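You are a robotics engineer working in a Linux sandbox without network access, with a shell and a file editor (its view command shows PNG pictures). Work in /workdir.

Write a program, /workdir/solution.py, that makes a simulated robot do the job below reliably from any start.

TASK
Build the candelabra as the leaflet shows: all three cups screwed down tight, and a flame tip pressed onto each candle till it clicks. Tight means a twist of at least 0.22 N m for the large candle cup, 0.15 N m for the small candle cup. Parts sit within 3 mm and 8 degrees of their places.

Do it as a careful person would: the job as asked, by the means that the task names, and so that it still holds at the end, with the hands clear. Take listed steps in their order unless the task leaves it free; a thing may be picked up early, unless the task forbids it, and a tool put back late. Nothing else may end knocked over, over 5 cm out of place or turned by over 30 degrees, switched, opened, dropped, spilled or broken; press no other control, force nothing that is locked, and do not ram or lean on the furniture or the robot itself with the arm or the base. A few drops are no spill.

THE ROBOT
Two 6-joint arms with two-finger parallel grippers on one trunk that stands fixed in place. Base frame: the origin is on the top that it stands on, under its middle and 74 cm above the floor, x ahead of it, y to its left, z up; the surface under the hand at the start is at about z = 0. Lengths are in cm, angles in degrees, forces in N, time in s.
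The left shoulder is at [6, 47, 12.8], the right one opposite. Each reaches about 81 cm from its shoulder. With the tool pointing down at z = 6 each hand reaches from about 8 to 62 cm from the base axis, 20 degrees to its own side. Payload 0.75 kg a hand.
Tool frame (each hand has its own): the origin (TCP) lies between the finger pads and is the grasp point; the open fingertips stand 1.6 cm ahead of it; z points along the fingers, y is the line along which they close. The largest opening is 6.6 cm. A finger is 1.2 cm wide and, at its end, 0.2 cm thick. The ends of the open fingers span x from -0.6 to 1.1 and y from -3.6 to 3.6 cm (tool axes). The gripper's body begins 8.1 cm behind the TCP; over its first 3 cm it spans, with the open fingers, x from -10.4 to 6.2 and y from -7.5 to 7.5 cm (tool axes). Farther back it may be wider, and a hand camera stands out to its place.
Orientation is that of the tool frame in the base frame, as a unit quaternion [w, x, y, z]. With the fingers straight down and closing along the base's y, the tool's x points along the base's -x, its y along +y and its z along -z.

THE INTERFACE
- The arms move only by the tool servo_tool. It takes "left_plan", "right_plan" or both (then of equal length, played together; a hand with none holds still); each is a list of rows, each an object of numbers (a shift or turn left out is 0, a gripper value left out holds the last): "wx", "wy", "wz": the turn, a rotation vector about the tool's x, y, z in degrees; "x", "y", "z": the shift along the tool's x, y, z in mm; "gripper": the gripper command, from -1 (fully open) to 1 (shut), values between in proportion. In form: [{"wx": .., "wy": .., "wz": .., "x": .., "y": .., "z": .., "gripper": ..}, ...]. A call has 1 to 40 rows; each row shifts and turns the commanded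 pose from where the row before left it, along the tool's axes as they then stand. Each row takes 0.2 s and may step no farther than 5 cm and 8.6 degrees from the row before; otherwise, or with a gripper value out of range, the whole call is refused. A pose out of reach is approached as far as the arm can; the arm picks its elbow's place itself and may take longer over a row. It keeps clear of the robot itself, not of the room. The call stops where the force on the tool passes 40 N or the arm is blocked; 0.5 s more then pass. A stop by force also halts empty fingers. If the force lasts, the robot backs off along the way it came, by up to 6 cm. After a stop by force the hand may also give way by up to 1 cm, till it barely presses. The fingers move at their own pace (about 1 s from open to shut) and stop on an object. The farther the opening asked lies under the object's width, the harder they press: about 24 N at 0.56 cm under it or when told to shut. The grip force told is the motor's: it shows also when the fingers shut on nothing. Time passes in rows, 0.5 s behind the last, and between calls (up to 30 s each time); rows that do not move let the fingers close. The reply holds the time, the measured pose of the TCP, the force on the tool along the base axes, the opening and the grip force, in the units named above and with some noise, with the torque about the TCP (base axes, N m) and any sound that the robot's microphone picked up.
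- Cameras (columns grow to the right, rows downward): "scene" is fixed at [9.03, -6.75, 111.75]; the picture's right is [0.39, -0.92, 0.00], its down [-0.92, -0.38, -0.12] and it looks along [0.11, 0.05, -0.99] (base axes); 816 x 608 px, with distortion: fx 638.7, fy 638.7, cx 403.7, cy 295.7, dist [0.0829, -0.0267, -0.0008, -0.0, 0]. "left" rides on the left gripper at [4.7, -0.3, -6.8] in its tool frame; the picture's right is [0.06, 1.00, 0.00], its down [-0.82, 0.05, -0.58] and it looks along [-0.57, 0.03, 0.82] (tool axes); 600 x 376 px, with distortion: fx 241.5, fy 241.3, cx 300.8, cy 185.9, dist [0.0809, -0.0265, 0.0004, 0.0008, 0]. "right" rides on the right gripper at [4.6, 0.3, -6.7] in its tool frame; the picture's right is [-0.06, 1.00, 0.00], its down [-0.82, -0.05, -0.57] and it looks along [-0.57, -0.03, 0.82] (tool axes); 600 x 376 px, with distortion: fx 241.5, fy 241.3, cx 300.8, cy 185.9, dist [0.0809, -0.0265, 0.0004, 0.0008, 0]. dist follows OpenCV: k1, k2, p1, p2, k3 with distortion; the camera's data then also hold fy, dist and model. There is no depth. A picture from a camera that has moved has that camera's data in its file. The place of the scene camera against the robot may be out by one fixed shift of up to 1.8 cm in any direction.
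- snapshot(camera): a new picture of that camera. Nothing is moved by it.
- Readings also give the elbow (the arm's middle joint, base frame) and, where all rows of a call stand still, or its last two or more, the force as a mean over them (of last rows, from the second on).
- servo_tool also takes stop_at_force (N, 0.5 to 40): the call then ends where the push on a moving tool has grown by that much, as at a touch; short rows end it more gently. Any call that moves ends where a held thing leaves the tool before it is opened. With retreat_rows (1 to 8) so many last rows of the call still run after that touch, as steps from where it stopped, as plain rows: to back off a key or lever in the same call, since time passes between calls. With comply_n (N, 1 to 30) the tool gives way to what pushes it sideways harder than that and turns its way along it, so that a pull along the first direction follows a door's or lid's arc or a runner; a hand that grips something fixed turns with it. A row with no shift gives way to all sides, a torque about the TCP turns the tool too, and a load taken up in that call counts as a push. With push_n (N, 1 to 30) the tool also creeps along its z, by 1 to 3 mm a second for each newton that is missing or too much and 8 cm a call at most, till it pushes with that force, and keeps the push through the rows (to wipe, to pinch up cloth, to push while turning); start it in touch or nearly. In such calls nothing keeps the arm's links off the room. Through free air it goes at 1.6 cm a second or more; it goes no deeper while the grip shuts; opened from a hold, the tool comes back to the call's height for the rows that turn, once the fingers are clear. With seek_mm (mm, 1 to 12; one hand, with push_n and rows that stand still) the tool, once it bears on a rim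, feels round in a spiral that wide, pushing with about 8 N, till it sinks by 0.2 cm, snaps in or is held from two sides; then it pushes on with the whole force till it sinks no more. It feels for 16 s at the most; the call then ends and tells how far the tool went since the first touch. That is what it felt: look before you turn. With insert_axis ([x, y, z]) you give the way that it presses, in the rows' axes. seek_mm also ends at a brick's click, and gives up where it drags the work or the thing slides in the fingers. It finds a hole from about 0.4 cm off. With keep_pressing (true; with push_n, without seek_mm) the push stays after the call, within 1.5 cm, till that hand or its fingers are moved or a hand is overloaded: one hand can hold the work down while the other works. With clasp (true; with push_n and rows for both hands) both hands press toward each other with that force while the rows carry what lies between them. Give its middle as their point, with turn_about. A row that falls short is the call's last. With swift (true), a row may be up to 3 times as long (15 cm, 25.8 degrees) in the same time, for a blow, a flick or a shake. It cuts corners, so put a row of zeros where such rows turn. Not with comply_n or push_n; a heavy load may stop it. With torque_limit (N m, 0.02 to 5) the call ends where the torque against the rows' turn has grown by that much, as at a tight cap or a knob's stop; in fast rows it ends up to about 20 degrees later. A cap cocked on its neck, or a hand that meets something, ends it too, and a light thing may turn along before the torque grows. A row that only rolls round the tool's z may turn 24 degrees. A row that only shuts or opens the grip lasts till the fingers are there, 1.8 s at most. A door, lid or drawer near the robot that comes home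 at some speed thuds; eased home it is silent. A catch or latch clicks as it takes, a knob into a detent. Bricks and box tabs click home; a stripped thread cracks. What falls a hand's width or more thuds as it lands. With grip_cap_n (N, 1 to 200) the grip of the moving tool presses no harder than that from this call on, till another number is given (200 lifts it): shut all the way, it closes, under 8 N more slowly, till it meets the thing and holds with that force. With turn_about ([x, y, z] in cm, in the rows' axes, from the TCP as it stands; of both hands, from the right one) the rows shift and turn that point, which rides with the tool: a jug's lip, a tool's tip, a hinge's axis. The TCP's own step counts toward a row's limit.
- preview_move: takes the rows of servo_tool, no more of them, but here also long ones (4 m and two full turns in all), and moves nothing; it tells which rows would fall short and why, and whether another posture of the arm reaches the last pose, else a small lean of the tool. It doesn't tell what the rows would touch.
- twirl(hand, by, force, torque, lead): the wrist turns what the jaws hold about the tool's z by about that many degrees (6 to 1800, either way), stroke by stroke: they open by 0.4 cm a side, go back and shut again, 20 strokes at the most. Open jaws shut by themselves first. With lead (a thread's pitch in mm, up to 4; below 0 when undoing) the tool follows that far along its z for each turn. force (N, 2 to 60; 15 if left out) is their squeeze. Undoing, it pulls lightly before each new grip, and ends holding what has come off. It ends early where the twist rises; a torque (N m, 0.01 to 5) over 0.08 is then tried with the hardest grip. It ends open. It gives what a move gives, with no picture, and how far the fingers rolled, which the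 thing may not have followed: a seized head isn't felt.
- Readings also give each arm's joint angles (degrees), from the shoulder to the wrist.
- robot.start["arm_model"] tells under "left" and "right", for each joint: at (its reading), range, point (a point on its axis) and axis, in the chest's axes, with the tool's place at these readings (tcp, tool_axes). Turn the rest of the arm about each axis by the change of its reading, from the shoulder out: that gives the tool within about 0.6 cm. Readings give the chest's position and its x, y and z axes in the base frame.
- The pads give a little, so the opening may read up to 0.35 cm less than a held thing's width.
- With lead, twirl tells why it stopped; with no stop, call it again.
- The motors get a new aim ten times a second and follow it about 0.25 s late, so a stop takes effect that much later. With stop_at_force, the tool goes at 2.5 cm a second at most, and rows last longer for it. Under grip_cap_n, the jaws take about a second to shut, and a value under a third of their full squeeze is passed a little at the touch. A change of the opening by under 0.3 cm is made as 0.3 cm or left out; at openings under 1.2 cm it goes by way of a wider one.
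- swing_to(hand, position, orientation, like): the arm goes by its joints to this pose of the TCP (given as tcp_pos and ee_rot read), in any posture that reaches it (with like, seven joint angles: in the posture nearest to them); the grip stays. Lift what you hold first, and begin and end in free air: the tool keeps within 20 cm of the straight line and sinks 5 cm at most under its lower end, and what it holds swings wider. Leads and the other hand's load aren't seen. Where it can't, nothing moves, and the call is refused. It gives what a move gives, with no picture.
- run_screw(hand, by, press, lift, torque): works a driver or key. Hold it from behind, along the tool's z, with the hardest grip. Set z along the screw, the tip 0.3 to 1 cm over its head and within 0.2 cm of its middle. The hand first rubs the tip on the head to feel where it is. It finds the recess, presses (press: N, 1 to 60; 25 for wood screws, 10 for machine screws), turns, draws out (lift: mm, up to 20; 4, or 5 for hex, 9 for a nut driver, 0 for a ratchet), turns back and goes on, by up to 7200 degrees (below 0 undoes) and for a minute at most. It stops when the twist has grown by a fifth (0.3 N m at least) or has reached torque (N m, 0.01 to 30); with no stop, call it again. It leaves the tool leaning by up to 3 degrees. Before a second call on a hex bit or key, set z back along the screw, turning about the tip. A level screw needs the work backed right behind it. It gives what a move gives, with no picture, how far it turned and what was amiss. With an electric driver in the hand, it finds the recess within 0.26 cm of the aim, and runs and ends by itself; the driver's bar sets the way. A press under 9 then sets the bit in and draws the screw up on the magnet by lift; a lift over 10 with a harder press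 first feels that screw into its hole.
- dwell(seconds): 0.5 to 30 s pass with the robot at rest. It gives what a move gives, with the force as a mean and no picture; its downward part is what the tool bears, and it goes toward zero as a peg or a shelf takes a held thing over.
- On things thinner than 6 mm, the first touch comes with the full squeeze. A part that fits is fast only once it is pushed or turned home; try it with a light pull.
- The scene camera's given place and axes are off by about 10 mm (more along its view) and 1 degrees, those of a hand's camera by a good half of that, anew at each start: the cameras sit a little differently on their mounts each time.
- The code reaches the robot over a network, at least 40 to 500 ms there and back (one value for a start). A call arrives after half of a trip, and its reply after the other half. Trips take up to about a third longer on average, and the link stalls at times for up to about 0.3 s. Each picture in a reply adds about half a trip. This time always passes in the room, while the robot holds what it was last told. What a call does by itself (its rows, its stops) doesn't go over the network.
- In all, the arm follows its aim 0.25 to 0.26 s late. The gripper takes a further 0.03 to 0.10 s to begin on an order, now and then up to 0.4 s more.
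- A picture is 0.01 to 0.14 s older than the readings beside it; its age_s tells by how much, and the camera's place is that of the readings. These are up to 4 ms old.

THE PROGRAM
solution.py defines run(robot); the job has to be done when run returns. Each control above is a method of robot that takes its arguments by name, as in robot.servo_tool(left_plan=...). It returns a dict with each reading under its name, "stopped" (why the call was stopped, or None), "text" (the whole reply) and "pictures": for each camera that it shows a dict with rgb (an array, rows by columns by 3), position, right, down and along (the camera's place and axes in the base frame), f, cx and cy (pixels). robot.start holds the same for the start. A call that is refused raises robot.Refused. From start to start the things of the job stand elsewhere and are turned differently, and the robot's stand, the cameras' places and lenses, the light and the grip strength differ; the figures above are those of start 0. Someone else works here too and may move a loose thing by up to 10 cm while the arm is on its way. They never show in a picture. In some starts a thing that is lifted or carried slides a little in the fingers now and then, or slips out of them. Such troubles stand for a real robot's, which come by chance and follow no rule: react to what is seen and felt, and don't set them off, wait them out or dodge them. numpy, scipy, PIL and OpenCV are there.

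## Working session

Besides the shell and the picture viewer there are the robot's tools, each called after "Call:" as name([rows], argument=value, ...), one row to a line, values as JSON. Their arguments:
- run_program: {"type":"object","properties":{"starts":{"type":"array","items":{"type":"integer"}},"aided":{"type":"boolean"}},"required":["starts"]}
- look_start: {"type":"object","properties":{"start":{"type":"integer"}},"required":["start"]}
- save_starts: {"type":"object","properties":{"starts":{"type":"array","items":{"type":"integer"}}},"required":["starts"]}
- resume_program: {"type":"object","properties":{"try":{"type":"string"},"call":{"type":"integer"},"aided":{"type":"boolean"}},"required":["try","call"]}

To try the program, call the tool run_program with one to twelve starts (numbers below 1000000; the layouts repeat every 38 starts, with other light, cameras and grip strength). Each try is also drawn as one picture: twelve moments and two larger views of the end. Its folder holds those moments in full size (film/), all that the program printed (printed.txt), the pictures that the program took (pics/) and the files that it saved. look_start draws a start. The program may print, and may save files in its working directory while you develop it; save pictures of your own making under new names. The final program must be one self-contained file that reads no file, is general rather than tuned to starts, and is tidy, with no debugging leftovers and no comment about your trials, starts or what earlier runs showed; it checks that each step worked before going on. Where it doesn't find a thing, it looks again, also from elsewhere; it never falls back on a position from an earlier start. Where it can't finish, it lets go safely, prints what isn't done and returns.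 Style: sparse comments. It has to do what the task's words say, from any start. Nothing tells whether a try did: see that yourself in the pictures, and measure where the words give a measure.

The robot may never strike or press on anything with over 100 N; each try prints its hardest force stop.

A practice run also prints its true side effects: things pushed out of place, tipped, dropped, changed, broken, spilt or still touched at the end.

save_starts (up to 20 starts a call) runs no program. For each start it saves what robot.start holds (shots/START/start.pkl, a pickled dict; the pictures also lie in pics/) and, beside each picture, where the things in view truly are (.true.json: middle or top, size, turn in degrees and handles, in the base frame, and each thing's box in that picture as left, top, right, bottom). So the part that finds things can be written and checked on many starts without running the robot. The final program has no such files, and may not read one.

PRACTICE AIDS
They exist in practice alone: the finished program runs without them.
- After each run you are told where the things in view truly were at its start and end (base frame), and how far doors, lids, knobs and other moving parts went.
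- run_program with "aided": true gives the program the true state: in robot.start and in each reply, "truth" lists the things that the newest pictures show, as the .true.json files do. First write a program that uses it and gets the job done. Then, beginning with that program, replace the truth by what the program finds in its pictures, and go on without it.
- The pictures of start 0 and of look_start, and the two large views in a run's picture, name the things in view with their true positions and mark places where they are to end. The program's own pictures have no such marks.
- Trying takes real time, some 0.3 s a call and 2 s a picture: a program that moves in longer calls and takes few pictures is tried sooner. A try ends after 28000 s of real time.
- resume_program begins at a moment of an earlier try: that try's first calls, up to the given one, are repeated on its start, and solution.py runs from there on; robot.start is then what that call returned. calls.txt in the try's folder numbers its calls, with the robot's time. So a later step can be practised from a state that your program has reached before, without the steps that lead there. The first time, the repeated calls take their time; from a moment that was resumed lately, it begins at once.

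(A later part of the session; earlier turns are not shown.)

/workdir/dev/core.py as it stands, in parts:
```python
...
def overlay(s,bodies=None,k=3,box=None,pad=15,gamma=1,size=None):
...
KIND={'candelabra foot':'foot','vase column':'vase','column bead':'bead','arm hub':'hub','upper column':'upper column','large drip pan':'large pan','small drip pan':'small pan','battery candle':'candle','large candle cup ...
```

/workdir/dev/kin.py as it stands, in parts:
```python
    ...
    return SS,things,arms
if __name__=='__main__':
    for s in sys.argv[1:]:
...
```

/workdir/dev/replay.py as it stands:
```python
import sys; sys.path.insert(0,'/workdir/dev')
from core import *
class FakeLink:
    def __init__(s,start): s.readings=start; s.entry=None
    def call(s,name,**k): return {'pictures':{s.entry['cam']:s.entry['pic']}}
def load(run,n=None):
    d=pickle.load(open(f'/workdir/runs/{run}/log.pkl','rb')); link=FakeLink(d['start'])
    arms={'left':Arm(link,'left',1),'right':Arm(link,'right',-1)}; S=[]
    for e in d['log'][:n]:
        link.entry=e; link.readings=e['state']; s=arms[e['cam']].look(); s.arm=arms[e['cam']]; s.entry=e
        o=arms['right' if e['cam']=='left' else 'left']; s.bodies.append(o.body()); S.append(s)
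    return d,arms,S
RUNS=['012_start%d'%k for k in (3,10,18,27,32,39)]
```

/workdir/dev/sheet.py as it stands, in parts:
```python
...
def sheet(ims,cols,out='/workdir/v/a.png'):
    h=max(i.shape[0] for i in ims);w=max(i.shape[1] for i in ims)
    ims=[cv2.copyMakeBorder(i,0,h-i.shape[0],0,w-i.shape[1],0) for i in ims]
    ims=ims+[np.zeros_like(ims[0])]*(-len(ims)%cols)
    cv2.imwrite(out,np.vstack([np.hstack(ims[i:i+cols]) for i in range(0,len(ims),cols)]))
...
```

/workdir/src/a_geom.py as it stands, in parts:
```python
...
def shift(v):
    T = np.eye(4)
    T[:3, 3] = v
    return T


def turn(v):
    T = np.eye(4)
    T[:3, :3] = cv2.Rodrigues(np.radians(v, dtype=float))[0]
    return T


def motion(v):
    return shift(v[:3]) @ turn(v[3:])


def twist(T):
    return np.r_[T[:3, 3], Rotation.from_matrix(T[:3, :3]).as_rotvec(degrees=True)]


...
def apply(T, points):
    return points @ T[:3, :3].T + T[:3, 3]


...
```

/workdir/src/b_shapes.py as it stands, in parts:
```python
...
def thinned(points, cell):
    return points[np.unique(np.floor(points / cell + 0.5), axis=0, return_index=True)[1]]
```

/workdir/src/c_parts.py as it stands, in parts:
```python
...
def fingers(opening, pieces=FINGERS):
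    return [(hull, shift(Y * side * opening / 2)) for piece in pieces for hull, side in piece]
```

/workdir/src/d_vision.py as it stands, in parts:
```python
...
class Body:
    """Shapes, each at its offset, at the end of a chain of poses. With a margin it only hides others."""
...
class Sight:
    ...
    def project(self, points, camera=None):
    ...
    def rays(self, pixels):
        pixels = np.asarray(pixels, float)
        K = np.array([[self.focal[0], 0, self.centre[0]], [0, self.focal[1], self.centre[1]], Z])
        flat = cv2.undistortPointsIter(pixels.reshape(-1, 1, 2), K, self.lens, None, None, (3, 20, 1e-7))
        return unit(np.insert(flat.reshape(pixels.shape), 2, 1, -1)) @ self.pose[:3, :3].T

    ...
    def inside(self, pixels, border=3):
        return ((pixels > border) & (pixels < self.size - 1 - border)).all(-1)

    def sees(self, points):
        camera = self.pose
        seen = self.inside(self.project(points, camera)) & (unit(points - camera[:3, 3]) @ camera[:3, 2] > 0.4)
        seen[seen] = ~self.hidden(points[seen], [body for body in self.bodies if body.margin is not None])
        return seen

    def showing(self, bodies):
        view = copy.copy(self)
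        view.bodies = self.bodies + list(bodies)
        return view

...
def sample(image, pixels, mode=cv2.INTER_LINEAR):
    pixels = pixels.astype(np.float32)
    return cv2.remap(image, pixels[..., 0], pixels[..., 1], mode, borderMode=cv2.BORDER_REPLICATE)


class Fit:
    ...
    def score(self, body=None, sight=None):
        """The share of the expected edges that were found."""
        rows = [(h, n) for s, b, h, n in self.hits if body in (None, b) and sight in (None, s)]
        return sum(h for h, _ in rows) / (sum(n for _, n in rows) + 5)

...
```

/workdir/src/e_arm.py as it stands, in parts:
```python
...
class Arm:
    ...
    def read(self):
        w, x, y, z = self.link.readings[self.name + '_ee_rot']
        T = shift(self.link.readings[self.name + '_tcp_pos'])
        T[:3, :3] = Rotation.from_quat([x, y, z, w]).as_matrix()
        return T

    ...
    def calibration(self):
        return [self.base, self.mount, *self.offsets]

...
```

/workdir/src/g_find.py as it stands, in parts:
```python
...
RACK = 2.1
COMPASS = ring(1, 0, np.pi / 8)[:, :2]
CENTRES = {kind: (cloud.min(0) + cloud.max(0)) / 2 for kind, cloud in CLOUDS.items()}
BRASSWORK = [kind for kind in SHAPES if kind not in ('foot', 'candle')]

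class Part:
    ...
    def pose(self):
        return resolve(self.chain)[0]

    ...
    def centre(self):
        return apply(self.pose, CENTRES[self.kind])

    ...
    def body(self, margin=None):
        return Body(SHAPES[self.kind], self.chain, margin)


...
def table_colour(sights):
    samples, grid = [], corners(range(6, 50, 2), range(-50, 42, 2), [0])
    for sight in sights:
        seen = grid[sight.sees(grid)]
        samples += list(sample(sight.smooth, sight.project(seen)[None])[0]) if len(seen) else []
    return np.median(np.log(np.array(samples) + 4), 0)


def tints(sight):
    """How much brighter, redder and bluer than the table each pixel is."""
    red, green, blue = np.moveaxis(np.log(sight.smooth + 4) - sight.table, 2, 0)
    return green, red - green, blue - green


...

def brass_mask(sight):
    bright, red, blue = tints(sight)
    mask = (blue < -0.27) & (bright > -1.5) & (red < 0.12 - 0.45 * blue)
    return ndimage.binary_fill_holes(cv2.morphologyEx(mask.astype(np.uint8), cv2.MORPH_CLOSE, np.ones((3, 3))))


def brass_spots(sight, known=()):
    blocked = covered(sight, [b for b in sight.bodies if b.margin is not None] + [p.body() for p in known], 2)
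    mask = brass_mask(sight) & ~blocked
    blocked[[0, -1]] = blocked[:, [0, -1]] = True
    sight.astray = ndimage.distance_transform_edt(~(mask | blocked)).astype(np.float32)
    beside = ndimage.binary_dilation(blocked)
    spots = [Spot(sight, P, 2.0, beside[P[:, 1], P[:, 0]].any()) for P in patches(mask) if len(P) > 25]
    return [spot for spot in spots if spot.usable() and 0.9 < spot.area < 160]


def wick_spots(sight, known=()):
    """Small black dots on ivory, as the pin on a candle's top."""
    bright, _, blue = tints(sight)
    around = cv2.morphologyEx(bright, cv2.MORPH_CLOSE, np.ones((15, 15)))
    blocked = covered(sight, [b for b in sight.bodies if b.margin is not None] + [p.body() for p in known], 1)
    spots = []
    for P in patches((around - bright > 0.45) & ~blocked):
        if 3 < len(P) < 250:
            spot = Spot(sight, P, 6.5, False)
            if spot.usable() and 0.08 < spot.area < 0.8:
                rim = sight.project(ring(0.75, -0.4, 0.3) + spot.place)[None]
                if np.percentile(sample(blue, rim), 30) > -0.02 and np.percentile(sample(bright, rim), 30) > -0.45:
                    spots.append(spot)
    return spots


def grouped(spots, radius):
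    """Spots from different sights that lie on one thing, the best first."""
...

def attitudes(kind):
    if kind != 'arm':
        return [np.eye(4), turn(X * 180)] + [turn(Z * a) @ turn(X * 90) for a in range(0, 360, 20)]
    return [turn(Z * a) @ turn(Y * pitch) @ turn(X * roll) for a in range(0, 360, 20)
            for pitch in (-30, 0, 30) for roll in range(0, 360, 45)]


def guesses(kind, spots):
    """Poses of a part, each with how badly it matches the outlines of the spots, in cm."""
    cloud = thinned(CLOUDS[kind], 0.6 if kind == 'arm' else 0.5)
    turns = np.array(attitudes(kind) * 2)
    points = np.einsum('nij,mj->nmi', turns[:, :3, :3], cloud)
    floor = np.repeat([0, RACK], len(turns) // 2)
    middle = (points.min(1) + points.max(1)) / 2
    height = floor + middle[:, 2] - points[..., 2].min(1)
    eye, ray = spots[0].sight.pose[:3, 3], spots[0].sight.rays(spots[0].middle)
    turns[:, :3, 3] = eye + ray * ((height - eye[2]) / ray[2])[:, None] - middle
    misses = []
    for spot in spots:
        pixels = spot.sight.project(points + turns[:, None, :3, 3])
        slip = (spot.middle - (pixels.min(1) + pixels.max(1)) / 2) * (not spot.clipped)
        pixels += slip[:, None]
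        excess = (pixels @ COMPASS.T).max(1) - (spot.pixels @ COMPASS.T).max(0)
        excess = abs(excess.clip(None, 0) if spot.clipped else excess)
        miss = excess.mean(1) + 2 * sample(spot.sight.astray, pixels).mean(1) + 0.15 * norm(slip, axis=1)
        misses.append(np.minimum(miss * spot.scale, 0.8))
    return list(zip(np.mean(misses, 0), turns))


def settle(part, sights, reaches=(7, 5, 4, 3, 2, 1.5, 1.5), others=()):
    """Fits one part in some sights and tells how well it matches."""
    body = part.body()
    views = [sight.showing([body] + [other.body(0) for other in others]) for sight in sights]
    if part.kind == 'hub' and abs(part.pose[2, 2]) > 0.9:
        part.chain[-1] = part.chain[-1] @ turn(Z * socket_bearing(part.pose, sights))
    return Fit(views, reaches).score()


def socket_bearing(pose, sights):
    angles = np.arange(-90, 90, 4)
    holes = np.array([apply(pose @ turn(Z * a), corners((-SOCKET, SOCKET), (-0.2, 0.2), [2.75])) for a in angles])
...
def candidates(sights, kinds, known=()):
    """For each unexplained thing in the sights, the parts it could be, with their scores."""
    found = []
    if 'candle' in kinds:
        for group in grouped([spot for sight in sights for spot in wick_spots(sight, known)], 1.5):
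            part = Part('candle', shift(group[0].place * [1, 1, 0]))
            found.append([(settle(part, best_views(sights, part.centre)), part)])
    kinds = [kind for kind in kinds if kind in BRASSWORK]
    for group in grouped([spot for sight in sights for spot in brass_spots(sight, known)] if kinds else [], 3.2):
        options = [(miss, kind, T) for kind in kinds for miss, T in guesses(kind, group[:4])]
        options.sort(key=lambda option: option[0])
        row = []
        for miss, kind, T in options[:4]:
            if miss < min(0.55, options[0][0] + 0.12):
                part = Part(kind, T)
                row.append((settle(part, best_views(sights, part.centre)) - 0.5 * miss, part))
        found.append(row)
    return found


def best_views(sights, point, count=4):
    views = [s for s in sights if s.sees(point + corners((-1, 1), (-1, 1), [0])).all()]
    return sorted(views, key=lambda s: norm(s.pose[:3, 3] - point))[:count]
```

View /workdir/v/a.png

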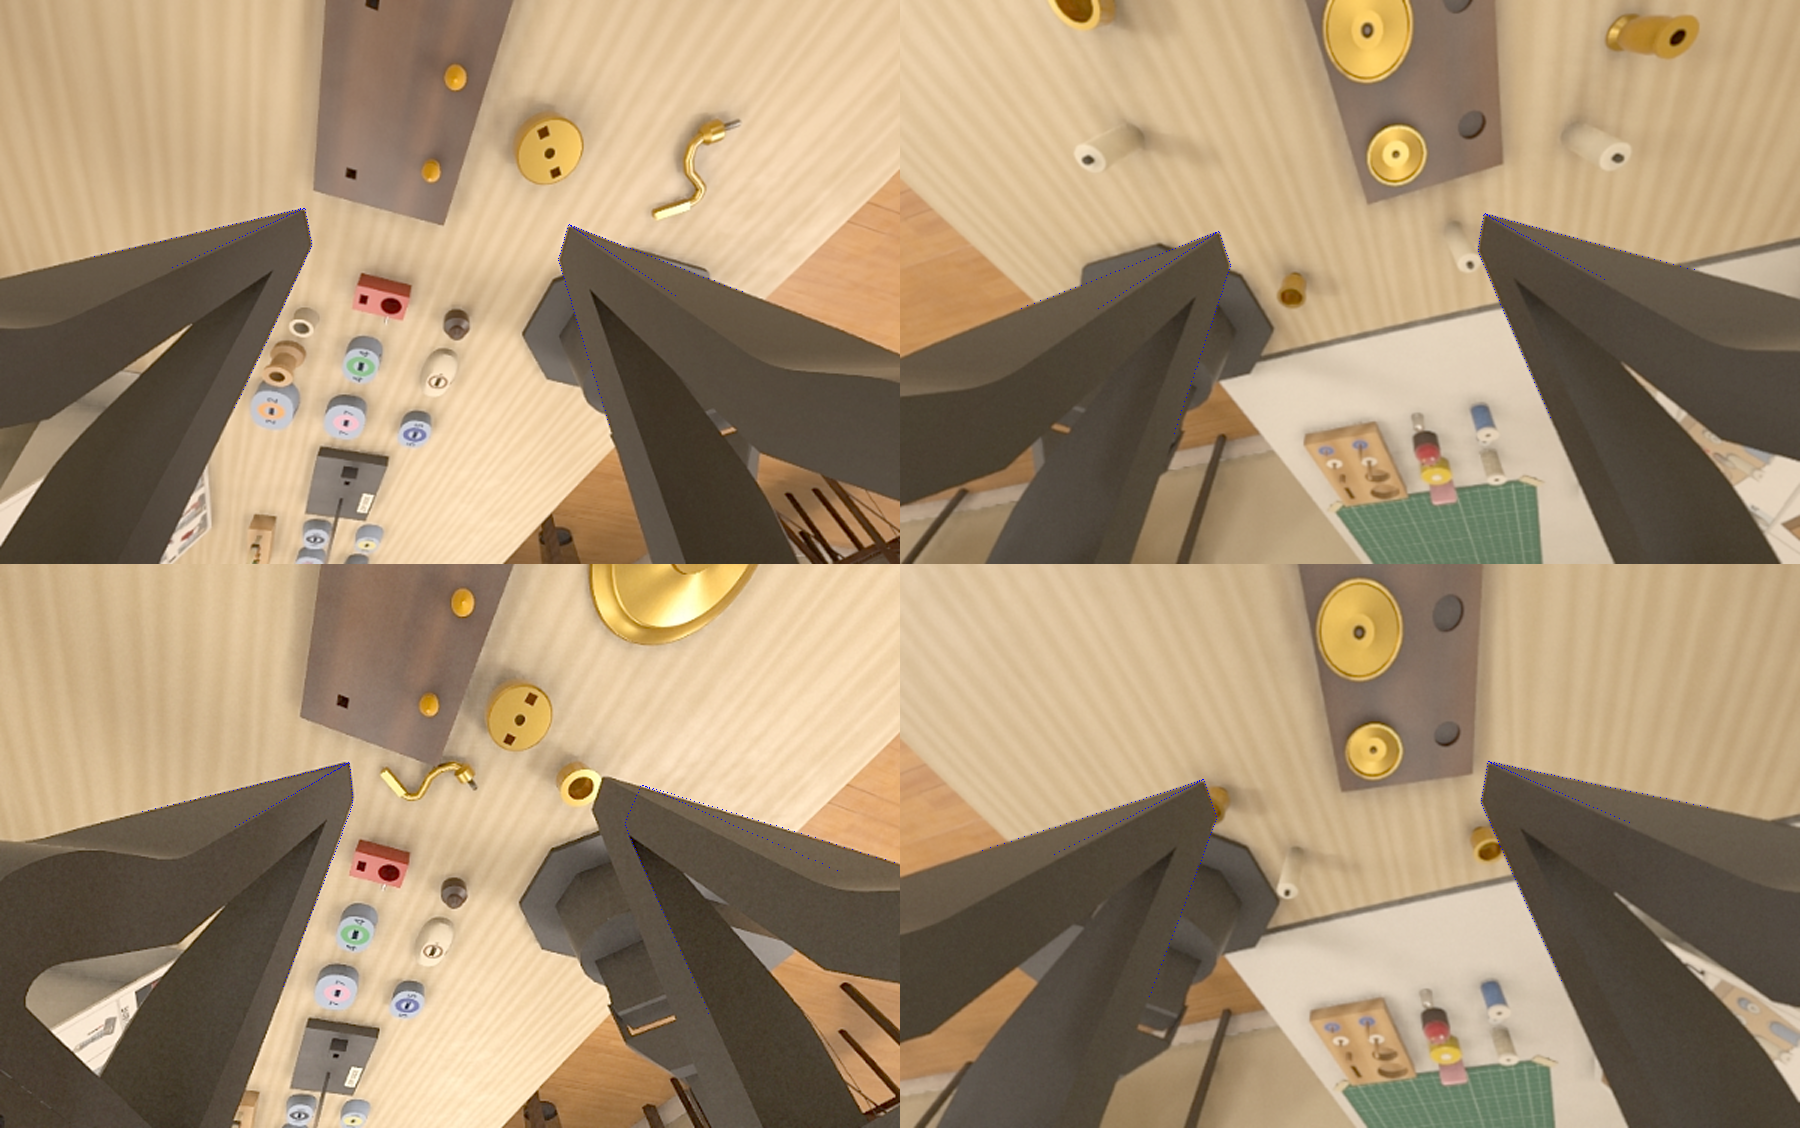

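```bash
cd /workdir; cat >> src/g_find.py <<'EOF'


def finger_sight(arm, sights):
    """The open fingers against a background blended from many sights."""
    view = copy.copy(sights[0])
    view.smooth = np.percentile([sight.smooth for sight in sights], 70, axis=0).astype(np.float32)
    view.chain = [arm.mount]
    view.bodies = [Body(fingers(WIDEST, FINGERS[:1]), []), Body(fingers(WIDEST, FINGERS[1:]), [], 0.05)]
    return view


def best_of(found, wanted, least=0.3):
    """Shares out the things found among the kinds wanted, for the highest total score."""
    table = [[max((option for option in row if option[1].kind == kind), key=lambda o: o[0], default=(0, None))
              for kind in wanted] for row in found]
    if not table or not wanted:
        return []
    scores = np.array([[score if score > least else 0 for score, _ in row] for row in table])
    return [table[i][j][1] for i, j in zip(*optimize.linear_sum_assignment(scores, True)) if scores[i, j]]


def bundle(sights, parts, extra, reaches):
    views = []
    for sight in sights:
        near = [part.body() for part in parts if norm(part.centre - sight.pose[:3, 3]) < 55]
        views.append(sight.showing(near))
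    return Fit(views + extra, reaches)
EOF
cat > dev/t15.py <<'EOF'
from replay import *
KIT=['vase','bead','hub','upper column','large pan','large cup']+['arm','small pan','small cup']*2+['candle','flame']*3
for run in (sys.argv[1:] or RUNS):
    d,arms,S=load(run,22); t0=time.time()
    tr={}
    for e in [d['start']]+d['log']:
        for t in e['truth'] or []:
            if t['name'] in KIND: tr[(KIND[t['name']],round(t['centre'][0]/2),round(t['centre'][1]/2))]=t
    F=[]
    for a in arms.values():
        mine=[s for s in S if s.arm is a]
        F.append(finger_sight(a,mine))
        f=Fit(F[-1:],(60,50,40,30,20,15,10,8,6,5,4,3,2,2)); print(run,a.name,'mount',twist(inv(a.told_mount)@a.mount.T),round(f.score(),2))
        tb=table_colour(mine)
        for s in mine: s.table=tb
    spots=[p for s in S for p in brass_spots(s) if p.area>55 and p.place[0]<50]
    G=max(grouped(spots,9),key=len)
    foot=Part('foot',shift(np.median([p.place for p in G],0)*[1,1,0]))
    base=Body(SHAPES['foot'][:1],foot.chain)
    f=Fit([p.sight.showing([base]) for p in G]+F,(35,30,25,20,15,10,8,6,4))
    f=bundle(S,[foot],F,(8,6,5,4,3,2)); print(foot.pose[:3,3],f.score(),time.time()-t0)
    V=[v for a in arms.values() for v in a.calibration()]; keep=[v.spread for v in V]
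    for v in V: v.spread=np.zeros(6)
    for s in S: s.hand[-1].spread=np.r_[.2,.2,.2,.5,.5,.5]
    found=candidates(S,KIT,[foot]); print(time.time()-t0)
    parts=best_of(found,KIT)
    if len(sys.argv)==2:
      for row in found: print([(p.kind,round(s,2),p.centre.round(1).tolist()) for s,p in row])
    for v,k in zip(V,keep): v.spread=k
    for s in S: s.hand[-1].spread=np.r_[.08,.08,.08,.15,.15,.15]
    f=bundle(S,[foot]+parts,F,(6,5,4,3,2,1.5)); print(f.score(),time.time()-t0)
    out=[]
    for p in parts:
        e=min([t['centre']-p.centre for k,t in tr.items() if k[0]==p.kind],key=norm,default=np.ones(3)*9); out.append(f'{p.kind}:{e}')
    print(len(parts),' '.join(out))
EOF
cd dev; python t15.py 012_start18
```

```text
012_start18 left mount [ 0.35 -0.11 -0.12  0.17 -0.16 -0.36] 0.84
012_start18 right mount [ 0.09 -0.41  0.06 -0.12 -0.15  0.63] 0.84
[28.3  -1.72 -0.  ] 0.8284944508761175 1.446990728378296
17.466768503189087
[('candle', np.float64(0.1), [40.7, -36.3, 3.3])]
[('candle', np.float64(0.61), [38.9, -44.5, 3.3])]
[('candle', np.float64(0.73), [14.2, -27.4, 3.3])]
[('candle', np.float64(0.24), [34.7, 46.4, 3.3])]
[('candle', np.float64(0.16), [30.9, 36.1, 3.4])]
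[('candle', np.float64(0.19), [38.4, -40.0, 3.4])]
[('candle', np.float64(0.26), [52.5, 16.2, 3.4])]
[('candle', np.float64(0.14), [49.4, -17.6, 3.4])]
[('candle', np.float64(0.69), [49.6, -38.5, 3.3])]
[('candle', np.float64(0.31), [54.6, 17.1, 3.4])]
[('candle', np.float64(0.36), [54.5, 14.5, 3.3])]
[('candle', np.float64(0.28), [54.4, 9.9, 3.4])]
[('candle', np.float64(0.28), [52.0, 8.4, 3.3])]
[('candle', np.float64(0.26), [58.2, 13.4, 3.4])]
[('candle', np.float64(0.35), [59.5, -16.7, 3.4])]
[('candle', np.float64(0.26), [53.2, 8.4, 3.3])]
[('candle', np.float64(0.4), [59.3, -14.2, 3.4])]
[('candle', np.float64(0.38), [59.3, -11.4, 3.4])]
[('candle', np.float64(0.07), [50.5, -27.1, 3.4])]
[('candle', np.float64(0.22), [31.4, 47.2, 3.3])]
[('candle', np.float64(0.26), [56.1, 8.7, 3.3])]
[('candle', np.float64(0.34), [62.5, 14.4, 3.4])]
[('candle', np.float64(0.07), [50.6, 25.1, 3.3])]
[('candle', np.float64(0.06), [49.2, -26.1, 3.3])]
[('candle', np.float64(0.38), [55.2, 6.2, 3.3])]
[('candle', np.float64(0.35), [62.5, -16.3, 3.4])]
[('candle', np.float64(0.16), [37.0, 47.4, 3.4])]
[('candle', np.float64(0.29), [61.1, 6.9, 3.3])]
[('candle', np.float64(0.26), [65.9, -19.0, 3.4])]
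[('candle', np.float64(0.39), [59.9, -9.3, 3.4])]
[('candle', np.float64(0.32), [58.7, 5.3, 3.4])]
[('candle', np.float64(0.12), [49.3, -22.1, 3.3])]
[('candle', np.float64(0.32), [33.6, 53.3, 3.4])]
[('candle', np.float64(0.31), [66.9, -14.1, 3.3])]
[('candle', np.float64(0.29), [54.4, 3.9, 3.4])]
[('candle', np.float64(0.22), [67.9, -18.7, 3.4])]
[('candle', np.float64(0.28), [66.1, -8.1, 3.4])]
[('candle', np.float64(0.14), [44.8, 19.7, 3.3])]
[('candle', np.float64(0.3), [32.9, 55.1, 3.4])]
[('candle', np.float64(0.27), [24.0, 55.2, 3.3])]
[('candle', np.float64(0.29), [59.0, 3.2, 3.4])]
[('candle', np.float64(0.34), [24.7, 55.6, 3.3])]
[('candle', np.float64(0.37), [64.7, 5.2, 3.4])]
[('candle', np.float64(0.24), [53.9, 2.3, 3.4])]
[('candle', np.float64(0.24), [54.4, 11.0, 3.4])]
[('candle', np.float64(0.25), [67.9, 5.0, 3.3])]
[('candle', np.float64(0.13), [38.2, 19.3, 3.3])]
[('candle', np.float64(0.26), [50.2, -56.6, 3.4])]
[('candle', np.float64(0.2), [50.2, 16.6, 3.4])]
[('candle', np.float64(0.09), [30.5, -63.3, 3.3])]
[('candle', np.float64(0.2), [48.8, 10.2, 3.3])]
[('candle', np.float64(0.14), [37.2, -64.0, 3.4])]
[('candle', np.float64(0.22), [69.0, -4.6, 3.3])]
[('candle', np.float64(0.17), [65.6, 2.5, 3.4])]
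[('candle', np.float64(0.13), [49.6, -12.9, 3.4])]
[('candle', np.float64(0.21), [52.7, -7.3, 3.4])]
[('candle', np.float64(0.21), [68.0, 1.6, 3.3])]
[('candle', np.float64(0.18), [30.1, -63.8, 3.3])]
[('candle', np.float64(0.22), [50.7, 9.5, 3.4])]
[('candle', np.float64(0.26), [58.1, 6.2, 3.4])]
[('candle', np.float64(0.25), [52.2, 10.0, 3.3])]
[('candle', np.float64(0.13), [15.2, -15.5, 3.3])]
[('candle', np.float64(0.28), [57.4, -4.9, 3.4])]
[('candle', np.float64(0.15), [20.4, -63.3, 3.4])]
[('candle', np.float64(0.03), [47.0, -28.0, 3.3])]
[('candle', np.float64(0.02), [39.1, 29.1, 3.4])]
[('candle', np.float64(0.19), [67.0, 6.7, 3.4])]
[('candle', np.float64(0.16), [37.5, 17.0, 3.4])]
[]
[('flame', np.float64(0.61), [32.3, 27.1, 3.4]), ('flame', np.float64(0.61), [32.3, 27.1, 3.4]), ('flame', np.float64(0.63), [32.3, 27.1, 3.4]), ('flame', np.float64(0.83), [32.4, 27.1, 3.6])]
[('small pan', np.float64(0.57), [35.1, -34.6, 2.5]), ('small pan', np.float64(0.57), [35.1, -34.6, 2.5]), ('small pan', np.float64(0.69), [35.1, -34.7, 2.6]), ('small pan', np.float64(0.71), [35.1, -34.7, 2.6])]
[('hub', np.float64(0.83), [23.4, 29.9, 1.4]), ('hub', np.float64(0.78), [23.4, 29.9, 1.4]), ('large pan', np.float64(0.57), [22.8, 30.2, 0.5]), ('large pan', np.float64(0.45), [22.7, 30.1, 0.5])]
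[('large pan', np.float64(0.75), [35.1, -26.1, 2.7]), ('large pan', np.float64(0.54), [35.2, -26.1, 2.5])]
[('flame', np.float64(0.66), [32.2, 34.0, 1.5]), ('flame', np.float64(0.66), [32.2, 34.1, 1.5]), ('flame', np.float64(0.64), [32.2, 34.0, 1.5]), ('flame', np.float64(0.78), [32.3, 34.1, 3.5])]
[('small cup', np.float64(0.74), [21.4, -45.3, 1.7]), ('small cup', np.float64(0.74), [21.4, -45.3, 1.7]), ('small cup', np.float64(0.2), [21.1, -45.5, 1.7]), ('small cup', np.float64(0.23), [21.0, -45.5, 1.7])]
[('small pan', np.float64(0.6), [35.2, -17.7, 2.6]), ('small pan', np.float64(0.63), [35.2, -17.6, 2.6]), ('small pan', np.float64(0.53), [35.2, -17.5, 2.7]), ('small pan', np.float64(0.53), [35.2, -17.5, 2.7])]
[]
[('small cup', np.float64(0.73), [18.0, -19.4, 1.7]), ('small cup', np.float64(0.74), [18.0, -19.4, 1.7]), ('small cup', np.float64(0.21), [17.8, -19.2, 1.7]), ('small cup', np.float64(0.21), [17.8, -19.2, 1.7])]
[('vase', np.float64(0.75), [46.1, 10.9, 2.4]), ('vase', np.float64(0.35), [45.9, 11.0, 2.4])]
[('large cup', np.float64(0.74), [17.0, 12.5, 1.7]), ('small cup', np.float64(0.22), [16.7, 12.6, 1.7]), ('small cup', np.float64(0.23), [16.8, 12.6, 1.7]), ('small cup', np.float64(0.09), [18.0, 12.7, 3.8])]
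[]
[('upper column', np.float64(0.75), [52.6, -32.3, 2.8]), ('upper column', np.float64(0.79), [52.6, -32.3, 2.8])]
[('bead', np.float64(0.7), [10.2, -11.9, 1.0]), ('bead', np.float64(0.7), [10.2, -11.9, 1.0]), ('bead', np.float64(0.52), [10.5, -12.0, 1.3]), ('bead', np.float64(0.53), [10.4, -12.0, 1.2])]
[]
[]
[]
[]
[('small cup', np.float64(0.19), [37.5, 13.3, 1.7]), ('small cup', np.float64(0.24), [37.5, 13.3, 1.7]), ('large cup', np.float64(0.16), [37.2, 13.4, 1.8]), ('small pan', np.float64(0.1), [37.9, 12.8, 2.2])]
[('flame', np.float64(0.25), [56.9, -18.9, 2.8]), ('flame', np.float64(0.24), [56.9, -18.9, 2.8]), ('flame', np.float64(0.26), [56.9, -18.9, 2.8]), ('arm', np.float64(0.13), [56.4, -18.8, 3.5])]
[('arm', np.float64(0.05), [4.5, -57.6, 2.4]), ('arm', np.float64(0.09), [5.1, -58.3, 2.4]), ('arm', np.float64(0.05), [6.6, -56.4, 4.4]), ('arm', np.float64(0.05), [6.6, -56.4, 4.4])]
[('arm', np.float64(0.16), [-3.4, 4.2, 4.2]), ('arm', np.float64(0.17), [-3.8, 4.0, 4.2]), ('arm', np.float64(0.17), [-6.2, 2.5, 2.2]), ('arm', np.float64(0.16), [-6.1, 2.5, 2.3])]
0.8102014178602749 19.47525715827942
15 candle:[0.11 0.13 0.05] candle:[0.22 0.13 0.05] candle:[-0.01  0.08  0.04] flame:[9. 9. 9.] small pan:[0.07 0.16 0.  ] hub:[ 0.2  -0.01  0.02] large pan:[0.07 0.   0.17] flame:[9. 9. 9.] small cup:[0.11 0.19 0.01] small pan:[0.09 0.15 0.05] small cup:[ 0.18  0.11 -0.  ] vase:[ 0.11 -0.01 -0.  ] large cup:[0.21 0.   0.  ] upper column:[0.08 0.13 0.  ] bead:[ 0.19  0.11 -0.  ]
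```

```bash
cd /workdir/dev; cat > t17.py <<'EOF'
from replay import *
ims=[]
for run in RUNS:
    d,arms,S=load(run,22)
    for a in arms.values():
        mine=[s for s in S if s.arm is a]; tb=table_colour(mine)
        for s in mine: s.table=tb
    C=[t['centre'] for t in d['start']['truth'] if t['name']=='candle arm']
    for c in C:
        n=0
        for s in sorted(S,key=lambda s:norm(c-s.pose[:3,3])):
            c=np.array(c); u=s.project(c)
            if s.inside(u,25) and s.sees(c[None])[0] and n<3:
                n+=1; x,y=u.astype(int); sl=np.s_[max(0,y-50):y+50,max(0,x-50):x+50]
                a=cv2.resize(s.rgb[sl][...,::-1],(150,150)); b=cv2.resize(np.dstack([brass_mask(s)[sl].astype(np.uint8)*255]*3),(150,150))
                ims.append(np.hstack([a,b]))
sheet(ims,6)
EOF
python t17.py
```

```text
(no output)
```

View /workdir/v/a.png

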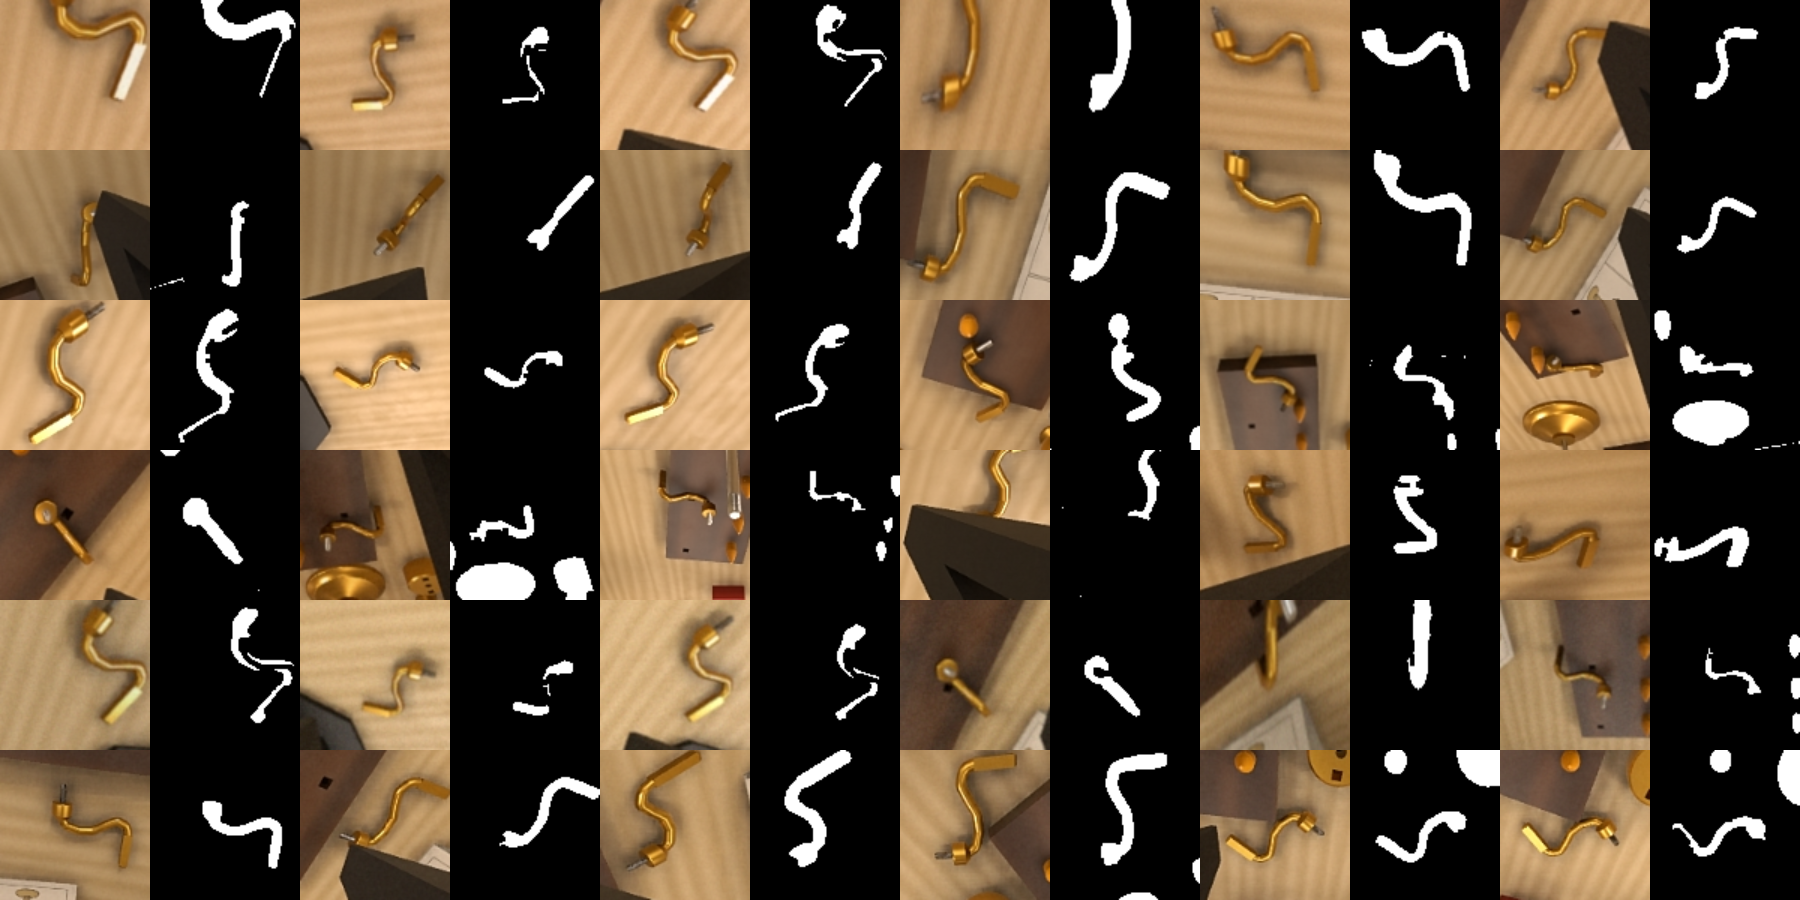

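```bash
cd /workdir; python - <<'EOF'
p='/workdir/src/g_find.py'; s=open(p).read()
a=s.index('def brass_mask'); b=s.index('def brass_spots')
s=s[:a]+'''def brass_mask(sight):
    bright, red, blue = tints(sight)
    mask = (blue < -0.27) & (bright > -1.5) & (red < 0.12 - 0.45 * blue)
    glint = bright - cv2.morphologyEx(bright, cv2.MORPH_OPEN, np.ones((17, 17))) > 0.2
    mask = ndimage.binary_dilation(mask, iterations=6, mask=mask | (glint & (bright > 0.15) & (red < -0.08)))
    return ndimage.binary_fill_holes(cv2.morphologyEx(mask.astype(np.uint8), cv2.MORPH_CLOSE, np.ones((3, 3))))


'''+s[b:]
a=s.index('def attitudes'); b=s.index('def settle')
s=s[:a]+'''def attitudes(kind):
    if kind != 'arm':
        return [np.eye(4), turn(X * 180)] + [turn(Z * a) @ turn(X * 90) for a in range(0, 360, 20)]
    return [turn(Z * a) @ turn(Y * pitch) @ turn(X * roll) for a in range(0, 360, 30)
            for pitch in (-30, 0, 30) for roll in range(0, 360, 45)]


def mismatch(kind, poses, spots):
    """How far, in cm, a part at each pose is off the brass, and the spots are off the part."""
    points = np.einsum('nij,mj->nmi', poses[:, :3, :3], SKINS[kind]) + poses[:, None, :3, 3]
    misses = []
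    for spot in spots:
        pixels = spot.sight.project(points)
        short = ((spot.pixels @ COMPASS.T).max(0) - (pixels @ COMPASS.T).max(1)) * spot.scale
        astray = sample(spot.sight.astray, pixels) * spot.scale
        misses.append(np.minimum(short.clip(0, 0.7).mean(1) + 3 * astray.mean(1), 0.9) + 0.1 * astray.mean(1))
    return np.mean(misses, 0)


def guesses(kind, spots):
    """The poses of a part that best match the spots, each after its mismatch."""
    poses = np.array(attitudes(kind) * 2)
    points = np.einsum('nij,mj->nmi', poses[:, :3, :3], SKINS[kind])
    middle = (points.min(1) + points.max(1)) / 2
    floor = np.repeat([0, 1.0 if kind == 'arm' else RACK], len(poses) // 2)
    height = floor + middle[:, 2] - points[..., 2].min(1)
    eye, ray = spots[0].sight.pose[:3, 3], spots[0].sight.rays(spots[0].middle)
    poses[:, :3, 3] = eye + ray * ((height - eye[2]) / ray[2])[:, None] - middle
    dice, free = np.random.default_rng(0), kind == 'arm'
    poses = poses[mismatch(kind, poses, spots).argsort()[:12 if free else 3]]
    for spread in (0.6, 0.5, 0.4, 0.3, 0.25, 0.2, 0.15) if free else (0.4, 0.2):
        tries = np.repeat(poses[:, None], 24, 1)
        jitter = dice.normal(size=(len(poses), 24, 6)) * spread * [1, 1, free, *[0.3 * free] * 3] * np.sign(range(24))[:, None]
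        tries[..., :3, :3] = Rotation.from_rotvec(jitter[..., 3:]).as_matrix() @ tries[..., :3, :3]
        tries[..., :3, 3] += jitter[..., :3] + (poses[:, None, :3, :3] - tries[..., :3, :3]) @ CENTRES[kind]
        misses = mismatch(kind, tries.reshape(-1, 4, 4), spots).reshape(len(poses), 24)
        poses = tries[np.arange(len(poses)), misses.argmin(1)]
    return list(zip(misses.min(1), poses))


'''+s[b:]
s=s.replace('''BRASSWORK = [kind for kind in SHAPES if kind not in ('foot', 'candle')]''','''SKINS = {kind: thinned(np.vstack([apply(T, shape.cloud) for shape, T in shapes if shape.tone == BRASS]), 0.7)
         for kind, shapes in SHAPES.items() if kind not in ('foot', 'candle')}''').replace('BRASSWORK','SKINS')
s=s.replace('''                if np.percentile(sample(blue, rim), 30) > -0.02 and np.percentile(sample(bright, rim), 30) > -0.45:
''','''                if np.percentile(sample(blue, rim), 30) > -0.02 and np.percentile(sample(bright, rim), 20) > -0.45:
''').replace('''(around - bright > 0.45)''','''(around - bright > 0.45)''').replace('''0.08 < spot.area < 0.8:''','''0.12 < spot.area < 0.7 and (around - bright)[P[:, 1], P[:, 0]].max() > 0.8:''')
open(p,'w').write(s)
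p='/workdir/dev/t15.py'; s=open(p).read()
s=s.replace("for row in found: print([(p.kind,round(s,2),p.centre.round(1).tolist()) for s,p in row])","for row in found:\n        if row: print([(p.kind,round(float(s),2),p.centre.round(1).tolist()) for s,p in sorted(row,key=lambda o:-o[0])[:2]])")
open(p,'w').write(s)
EOF
cd dev; python -c "import scipy; print(scipy.__version__)"; python t15.py 012_start18
```

```text
1.16.1
012_start18 left mount [ 0.35 -0.11 -0.12  0.17 -0.16 -0.36] 0.84
012_start18 right mount [ 0.09 -0.41  0.06 -0.12 -0.15  0.63] 0.84
[28.3  -1.72 -0.  ] 0.8284944508761175 1.7074503898620605Traceback (most recent call last):
  File "/workdir/dev/t15.py", line 25, in <module>
    found=candidates(S,KIT,[foot]); print(time.time()-t0)
  File "/workdir/src/g_find.py", line 197, in candidates
    options = [(miss, kind, T) for kind in kinds for miss, T in guesses(kind, group[:4])]
                                                                ~~~~~~~^^^^^^^^^^^^^^^^^
  File "/workdir/src/g_find.py", line 166, in guesses
    tries[..., :3, :3] = Rotation.from_rotvec(jitter[..., 3:]).as_matrix() @ tries[..., :3, :3]
                         ~~~~~~~~~~~~~~~~~~~~^^^^^^^^^^^^^^^^^
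  File "scipy/spatial/transform/_rotation.pyx", line 1280, in scipy.spatial.transform._rotation.Rotation.from_rotvec
ValueError: Expected `rot_vec` to have shape (3,) or (N, 3), got (3, 24, 3)
```

```bash
cd /workdir; python - <<'EOF'
p='/workdir/src/g_find.py'; s=open(p).read()
a=s.index('        tries = np.repeat(poses[:, None], 24, 1)'); b=s.index('    return list(zip(misses.min(1)')
s=s[:a]+'''        jitter = dice.normal(size=(23, 6)) * spread * [1, 1, free, 17 * free, 17 * free, 17 * free]
        nudges = np.array([np.eye(4)] + [motion(v) for v in jitter])
        pivots = np.array([shift(apply(T, CENTRES[kind])) for T in poses])[:, None]
        tries = pivots @ nudges @ np.linalg.inv(pivots) @ poses[:, None]
        misses = mismatch(kind, tries.reshape(-1, 4, 4), spots).reshape(len(poses), -1)
        poses = tries[np.arange(len(poses)), misses.argmin(1)]
'''+s[b:]
open(p,'w').write(s)
EOF
cd dev; python t15.py 012_start18
```

```text
012_start18 left mount [ 0.35 -0.11 -0.12  0.17 -0.16 -0.36] 0.84
012_start18 right mount [ 0.09 -0.41  0.06 -0.12 -0.15  0.63] 0.84
[28.3  -1.72 -0.  ] 0.8284944508761175 1.8659672737121582
20.520146131515503
[('candle', 0.1, [40.7, -36.3, 3.3])]
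[('candle', 0.61, [38.9, -44.5, 3.3])]
[('candle', 0.73, [14.2, -27.4, 3.3])]
[('candle', 0.24, [34.7, 46.4, 3.3])]
[('candle', 0.68, [49.6, -38.5, 3.3])]
[('candle', 0.32, [54.6, 17.1, 3.4])]
[('candle', 0.34, [54.5, 14.3, 3.3])]
[('candle', 0.28, [56.3, 8.5, 3.3])]
[('candle', 0.4, [55.4, 6.2, 3.3])]
[('candle', 0.28, [58.5, 13.6, 3.4])]
[('candle', 0.34, [59.4, -16.9, 3.4])]
[('candle', 0.39, [59.4, -15.2, 3.4])]
[('candle', 0.37, [59.6, -13.7, 3.4])]
[('candle', 0.37, [59.5, -11.2, 3.4])]
[('candle', 0.37, [60.0, -9.3, 3.4])]
[('candle', 0.37, [58.7, 5.0, 3.4])]
[('candle', 0.28, [33.0, 55.0, 3.3])]
[('candle', 0.19, [58.9, 3.2, 3.4])]
[('candle', 0.38, [24.7, 55.6, 3.3])]
[('candle', 0.33, [64.7, 5.2, 3.4])]
[('candle', 0.19, [67.8, 1.4, 3.4])]
[('candle', 0.25, [57.4, -4.9, 3.4])]
[('candle', 0.18, [67.0, 6.7, 3.4])]
[('arm', 0.09, [46.3, -57.1, 2.9]), ('arm', 0.08, [46.0, -56.7, 3.2])]
[('flame', 0.75, [32.4, 27.1, 3.6]), ('flame', 0.59, [32.3, 27.1, 3.4])]
[('small pan', 0.73, [35.1, -34.7, 2.6]), ('small pan', 0.69, [35.1, -34.7, 2.6])]
[('hub', 0.83, [23.4, 29.9, 1.4]), ('hub', 0.8, [23.4, 29.9, 1.4])]
[('large pan', 0.67, [35.1, -26.1, 2.6]), ('large pan', 0.54, [35.1, -26.0, 2.6])]
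[('flame', 0.6, [32.2, 34.1, 1.5]), ('flame', 0.59, [32.2, 34.1, 1.5])]
[('small cup', 0.79, [21.4, -45.3, 1.7]), ('small cup', 0.79, [21.4, -45.3, 1.7])]
[('small pan', 0.64, [35.2, -17.6, 2.6]), ('small pan', 0.62, [35.1, -17.6, 2.6])]
[('vase', 0.77, [46.1, 10.9, 2.4])]
[('small cup', 0.8, [18.1, -19.4, 1.7]), ('small cup', 0.79, [18.0, -19.4, 1.7])]
[('small cup', 0.28, [17.0, 12.5, 1.7]), ('small cup', 0.25, [17.1, 12.5, 1.7])]
[('arm', 0.76, [9.7, 28.0, 0.3]), ('arm', 0.75, [9.7, 28.0, 0.3])]
[('upper column', 0.79, [52.6, -32.3, 2.8]), ('upper column', 0.75, [52.6, -32.3, 2.8])]
[('bead', 0.72, [10.2, -11.9, 1.0]), ('bead', 0.72, [10.2, -11.9, 1.0])]
[('hub', 0.2, [54.7, -15.4, 5.4]), ('hub', 0.05, [55.7, -15.4, 4.4])]
[('arm', 0.16, [36.3, 14.1, 2.7]), ('arm', 0.13, [35.7, 14.2, 3.1])]
[('arm', 0.28, [56.5, -17.2, 2.5]), ('arm', 0.26, [56.4, -17.2, 2.5])]
[('arm', 0.17, [4.6, -58.9, 3.8]), ('arm', 0.16, [4.6, -59.0, 3.8])]
0.8146701378775544 22.734437704086304
15 candle:[0.05 0.14 0.05] candle:[0.16 0.17 0.05] candle:[-0.06  0.09  0.04] flame:[9. 9. 9.] small pan:[ 0.01  0.17 -0.  ] hub:[0.17 0.   0.03] large pan:[0.03 0.15 0.03] flame:[9. 9. 9.] small cup:[0.03 0.23 0.01] small pan:[0.06 0.22 0.  ] vase:[ 0.1   0.05 -0.  ] small cup:[ 0.13  0.18 -0.01] arm:[0.31 0.04 0.22] upper column:[0.04 0.14 0.  ] bead:[ 0.14  0.19 -0.01]
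```

```bash
cd /workdir; python - <<'EOF'
p='/workdir/src/g_find.py'; s=open(p).read()
a=s.index('        short = ((spot.pixels @'); b=s.index('    return np.mean(misses, 0)')
s=s[:a]+'''        short = ((spot.pixels @ COMPASS.T).max(0) - (pixels @ COMPASS.T).max(1)) * spot.scale
        astray = sample(spot.sight.astray, pixels).mean(1) * spot.scale
        extent = abs(short.clip(0 if spot.clipped else -0.7, 0.7)).mean(1)
        misses.append(np.minimum(extent + 3 * astray, 0.9) + 0.1 * astray)
'''+s[b:]
s=s.replace("if shape.tone == BRASS]), 0.7)","if shape.tone == BRASS]), 0.6)")
a=s.index('        options = [(miss, kind, T)'); b=s.index('        found.append(row)')
s=s[:a]+'''        options = [(miss + 0.08 * (T[2, 2] < 0.9 and kind != 'arm'), kind, T)
                   for kind in set(kinds) for miss, T in guesses(kind, group[:4])]
        options.sort(key=lambda option: option[0])
        row = []
        for miss, kind, T in options[:5]:
            if miss < min(0.75, options[0][0] + 0.15):
                part = Part(kind, T)
                row.append((settle(part, best_views(sights, part.centre)) - 0.5 * miss, part))
'''+s[b:]
open(p,'w').write(s)
EOF
cd dev; cat > t18.py <<'EOF'
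from replay import *
KIT=['vase','bead','hub','upper column','large pan','large cup']+['arm','small pan','small cup']*2+['candle','flame']*3
def prep(run):
    d,arms,S=load(run,22); F=[]
    for a in arms.values():
        mine=[s for s in S if s.arm is a]
        F.append(finger_sight(a,mine)); Fit(F[-1:],(60,50,40,30,20,15,10,8,6,5,4,3,2,2))
        tb=table_colour(mine)
        for s in mine: s.table=tb
    G=max(grouped([p for s in S for p in brass_spots(s) if p.area>55 and p.place[0]<50],9),key=len)
    foot=Part('foot',shift(np.median([p.place for p in G],0)*[1,1,0]))
    base=Body(SHAPES['foot'][:1],foot.chain)
    Fit([p.sight.showing([base]) for p in G]+F,(35,30,25,20,15,10,8,6,4)); bundle(S,[foot],F,(8,6,5,4,3,2))
    for a in arms.values():
        for v in a.calibration(): v.spread=np.zeros(6)
    for s in S: s.hand[-1].spread=np.r_[.2,.2,.2,.5,.5,.5]
    return d,arms,S,foot
if __name__=='__main__':
  ims=[]
  for run in RUNS:
    d,arms,S,foot=prep(run)
    G=grouped([p for s in S for p in brass_spots(s,[foot])],3.2)
    for t in d['start']['truth']:
        if t['name']!='candle arm': continue
        g=min(G,key=lambda g:norm(g[0].place-t['centre'])); t0=time.time()
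        o=sorted(guesses('arm',g[:4]),key=lambda o:o[0]); t1=time.time()
        R=[]
        for m,T in o[:4]:
            p=Part('arm',T); R.append((settle(p,best_views(S,p.centre)),m,p))
        print(run,t['centre'],t['tilt'],[(S.index(p.sight),int(p.clipped),round(p.area,1)) for p in g[:5]].__repr__().replace('np.float64',''),np.array([r[:2] for r in R]).T.tolist().__repr__()[:0],np.array([r[:2] for r in R]).T.ravel(),round(t1-t0,1),round(time.time()-t1,1))
        p=max(R,key=lambda r:r[0])[2]; row=[]
        for s in (best_views(S,p.centre)*4)[:4]:
            x,y=s.project(p.centre).astype(int); ims.append(overlay(s,[p.body()],box=(max(0,x-50),max(0,y-50),min(600,x+50),min(376,y+50)),size=220))
  sheet(ims,8)
EOF
python t18.py
```

```text
012_start3 [16.8, 26.8, 0.7] 90 [(0, 0, (1.3)), (10, 0, (2.0)), (8, 0, (8.7)), (1, 1, (6.6))]  [0.44 0.42 0.36 0.41 0.85 0.85 0.86 0.87] 0.3 0.3
012_start3 [44.5, 14.9, 0.7] 90 [(3, 0, (10.7)), (17, 0, (7.5)), (18, 0, (6.2)), (16, 0, (6.5)), (6, 1, (5.9))]  [0.79 0.43 0.34 0.46 0.4  0.7  0.7  0.73] 0.3 0.3
012_start10 [44.3, 38.8, 1.5] 29 [(0, 0, (7.5)), (1, 0, (7.9)), (3, 0, (8.1)), (8, 1, (6.8)), (2, 1, (4.0))]  [0.86 0.86 0.39 0.39 0.22 0.3  0.46 0.47] 0.3 0.3
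012_start10 [42.2, 13.5, 0.7] 90 [(6, 0, (11.0)), (5, 0, (9.8)), (4, 0, (9.4)), (17, 0, (8.8)), (18, 0, (6.8))]  [0.76 0.77 0.63 0.74 0.29 0.3  0.53 0.53] 0.3 0.3
012_start18 [10.2, 28.3, 0.7] 90 [(1, 0, (10.9)), (0, 0, (10.1)), (10, 0, (8.2)), (8, 0, (8.7)), (9, 0, (8.3))]  [0.88 0.87 0.87 0.85 0.28 0.31 0.46 0.47] 0.3 0.3
012_start18 [35.8, 15.7, 2.7] 72 [(5, 0, (14.3)), (17, 0, (14.6)), (9, 0, (13.1)), (6, 1, (10.5)), (4, 1, (10.4))]  [0.33 0.41 0.32 0.31 0.71 0.73 0.78 0.78] 0.3 0.3
012_start27 [38.1, 20.7, 3.1] 6 [(5, 0, (9.5)), (17, 0, (7.1)), (9, 0, (10.5)), (18, 0, (3.9)), (3, 1, (4.5))]  [0.73 0.73 0.72 0.7  0.56 0.58 0.59 0.64] 0.4 0.3
012_start27 [12.9, -0.5, 0.7] 90 [(6, 0, (10.2)), (21, 0, (9.8)), (10, 0, (10.6)), (18, 0, (10.0)), (7, 0, (9.2))]  [0.81 0.82 0.61 0.36 0.27 0.29 0.63 0.75] 0.3 0.3
012_start32 [13.7, 30.4, 0.7] 90 [(1, 0, (3.2)), (10, 0, (2.4)), (0, 0, (3.0)), (8, 0, (4.2)), (9, 0, (4.6))]  [0.38 0.39 0.37 0.35 0.82 0.86 0.88 0.91] 0.3 0.3
012_start32 [39.2, 17.7, 3.1] 12 [(5, 0, (8.0)), (17, 0, (6.8)), (9, 0, (10.0)), (18, 0, (6.0)), (3, 1, (4.0))]  [0.69 0.69 0.69 0.68 0.69 0.69 0.72 0.72] 0.2 0.3
012_start39 [47.7, 21.1, 0.7] 90 [(3, 0, (11.1)), (8, 0, (10.8)), (4, 0, (9.9)), (17, 0, (8.1)), (5, 1, (9.0))]  [0.8  0.8  0.81 0.8  0.27 0.29 0.36 0.49] 0.3 0.3
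012_start39 [31.4, 38.8, 0.7] 90 [(8, 0, (10.6)), (1, 0, (10.5)), (0, 0, (10.7)), (9, 0, (10.5))]  [0.87 0.87 0.87 0.84 0.22 0.33 0.42 0.57] 0.2 0.3
```

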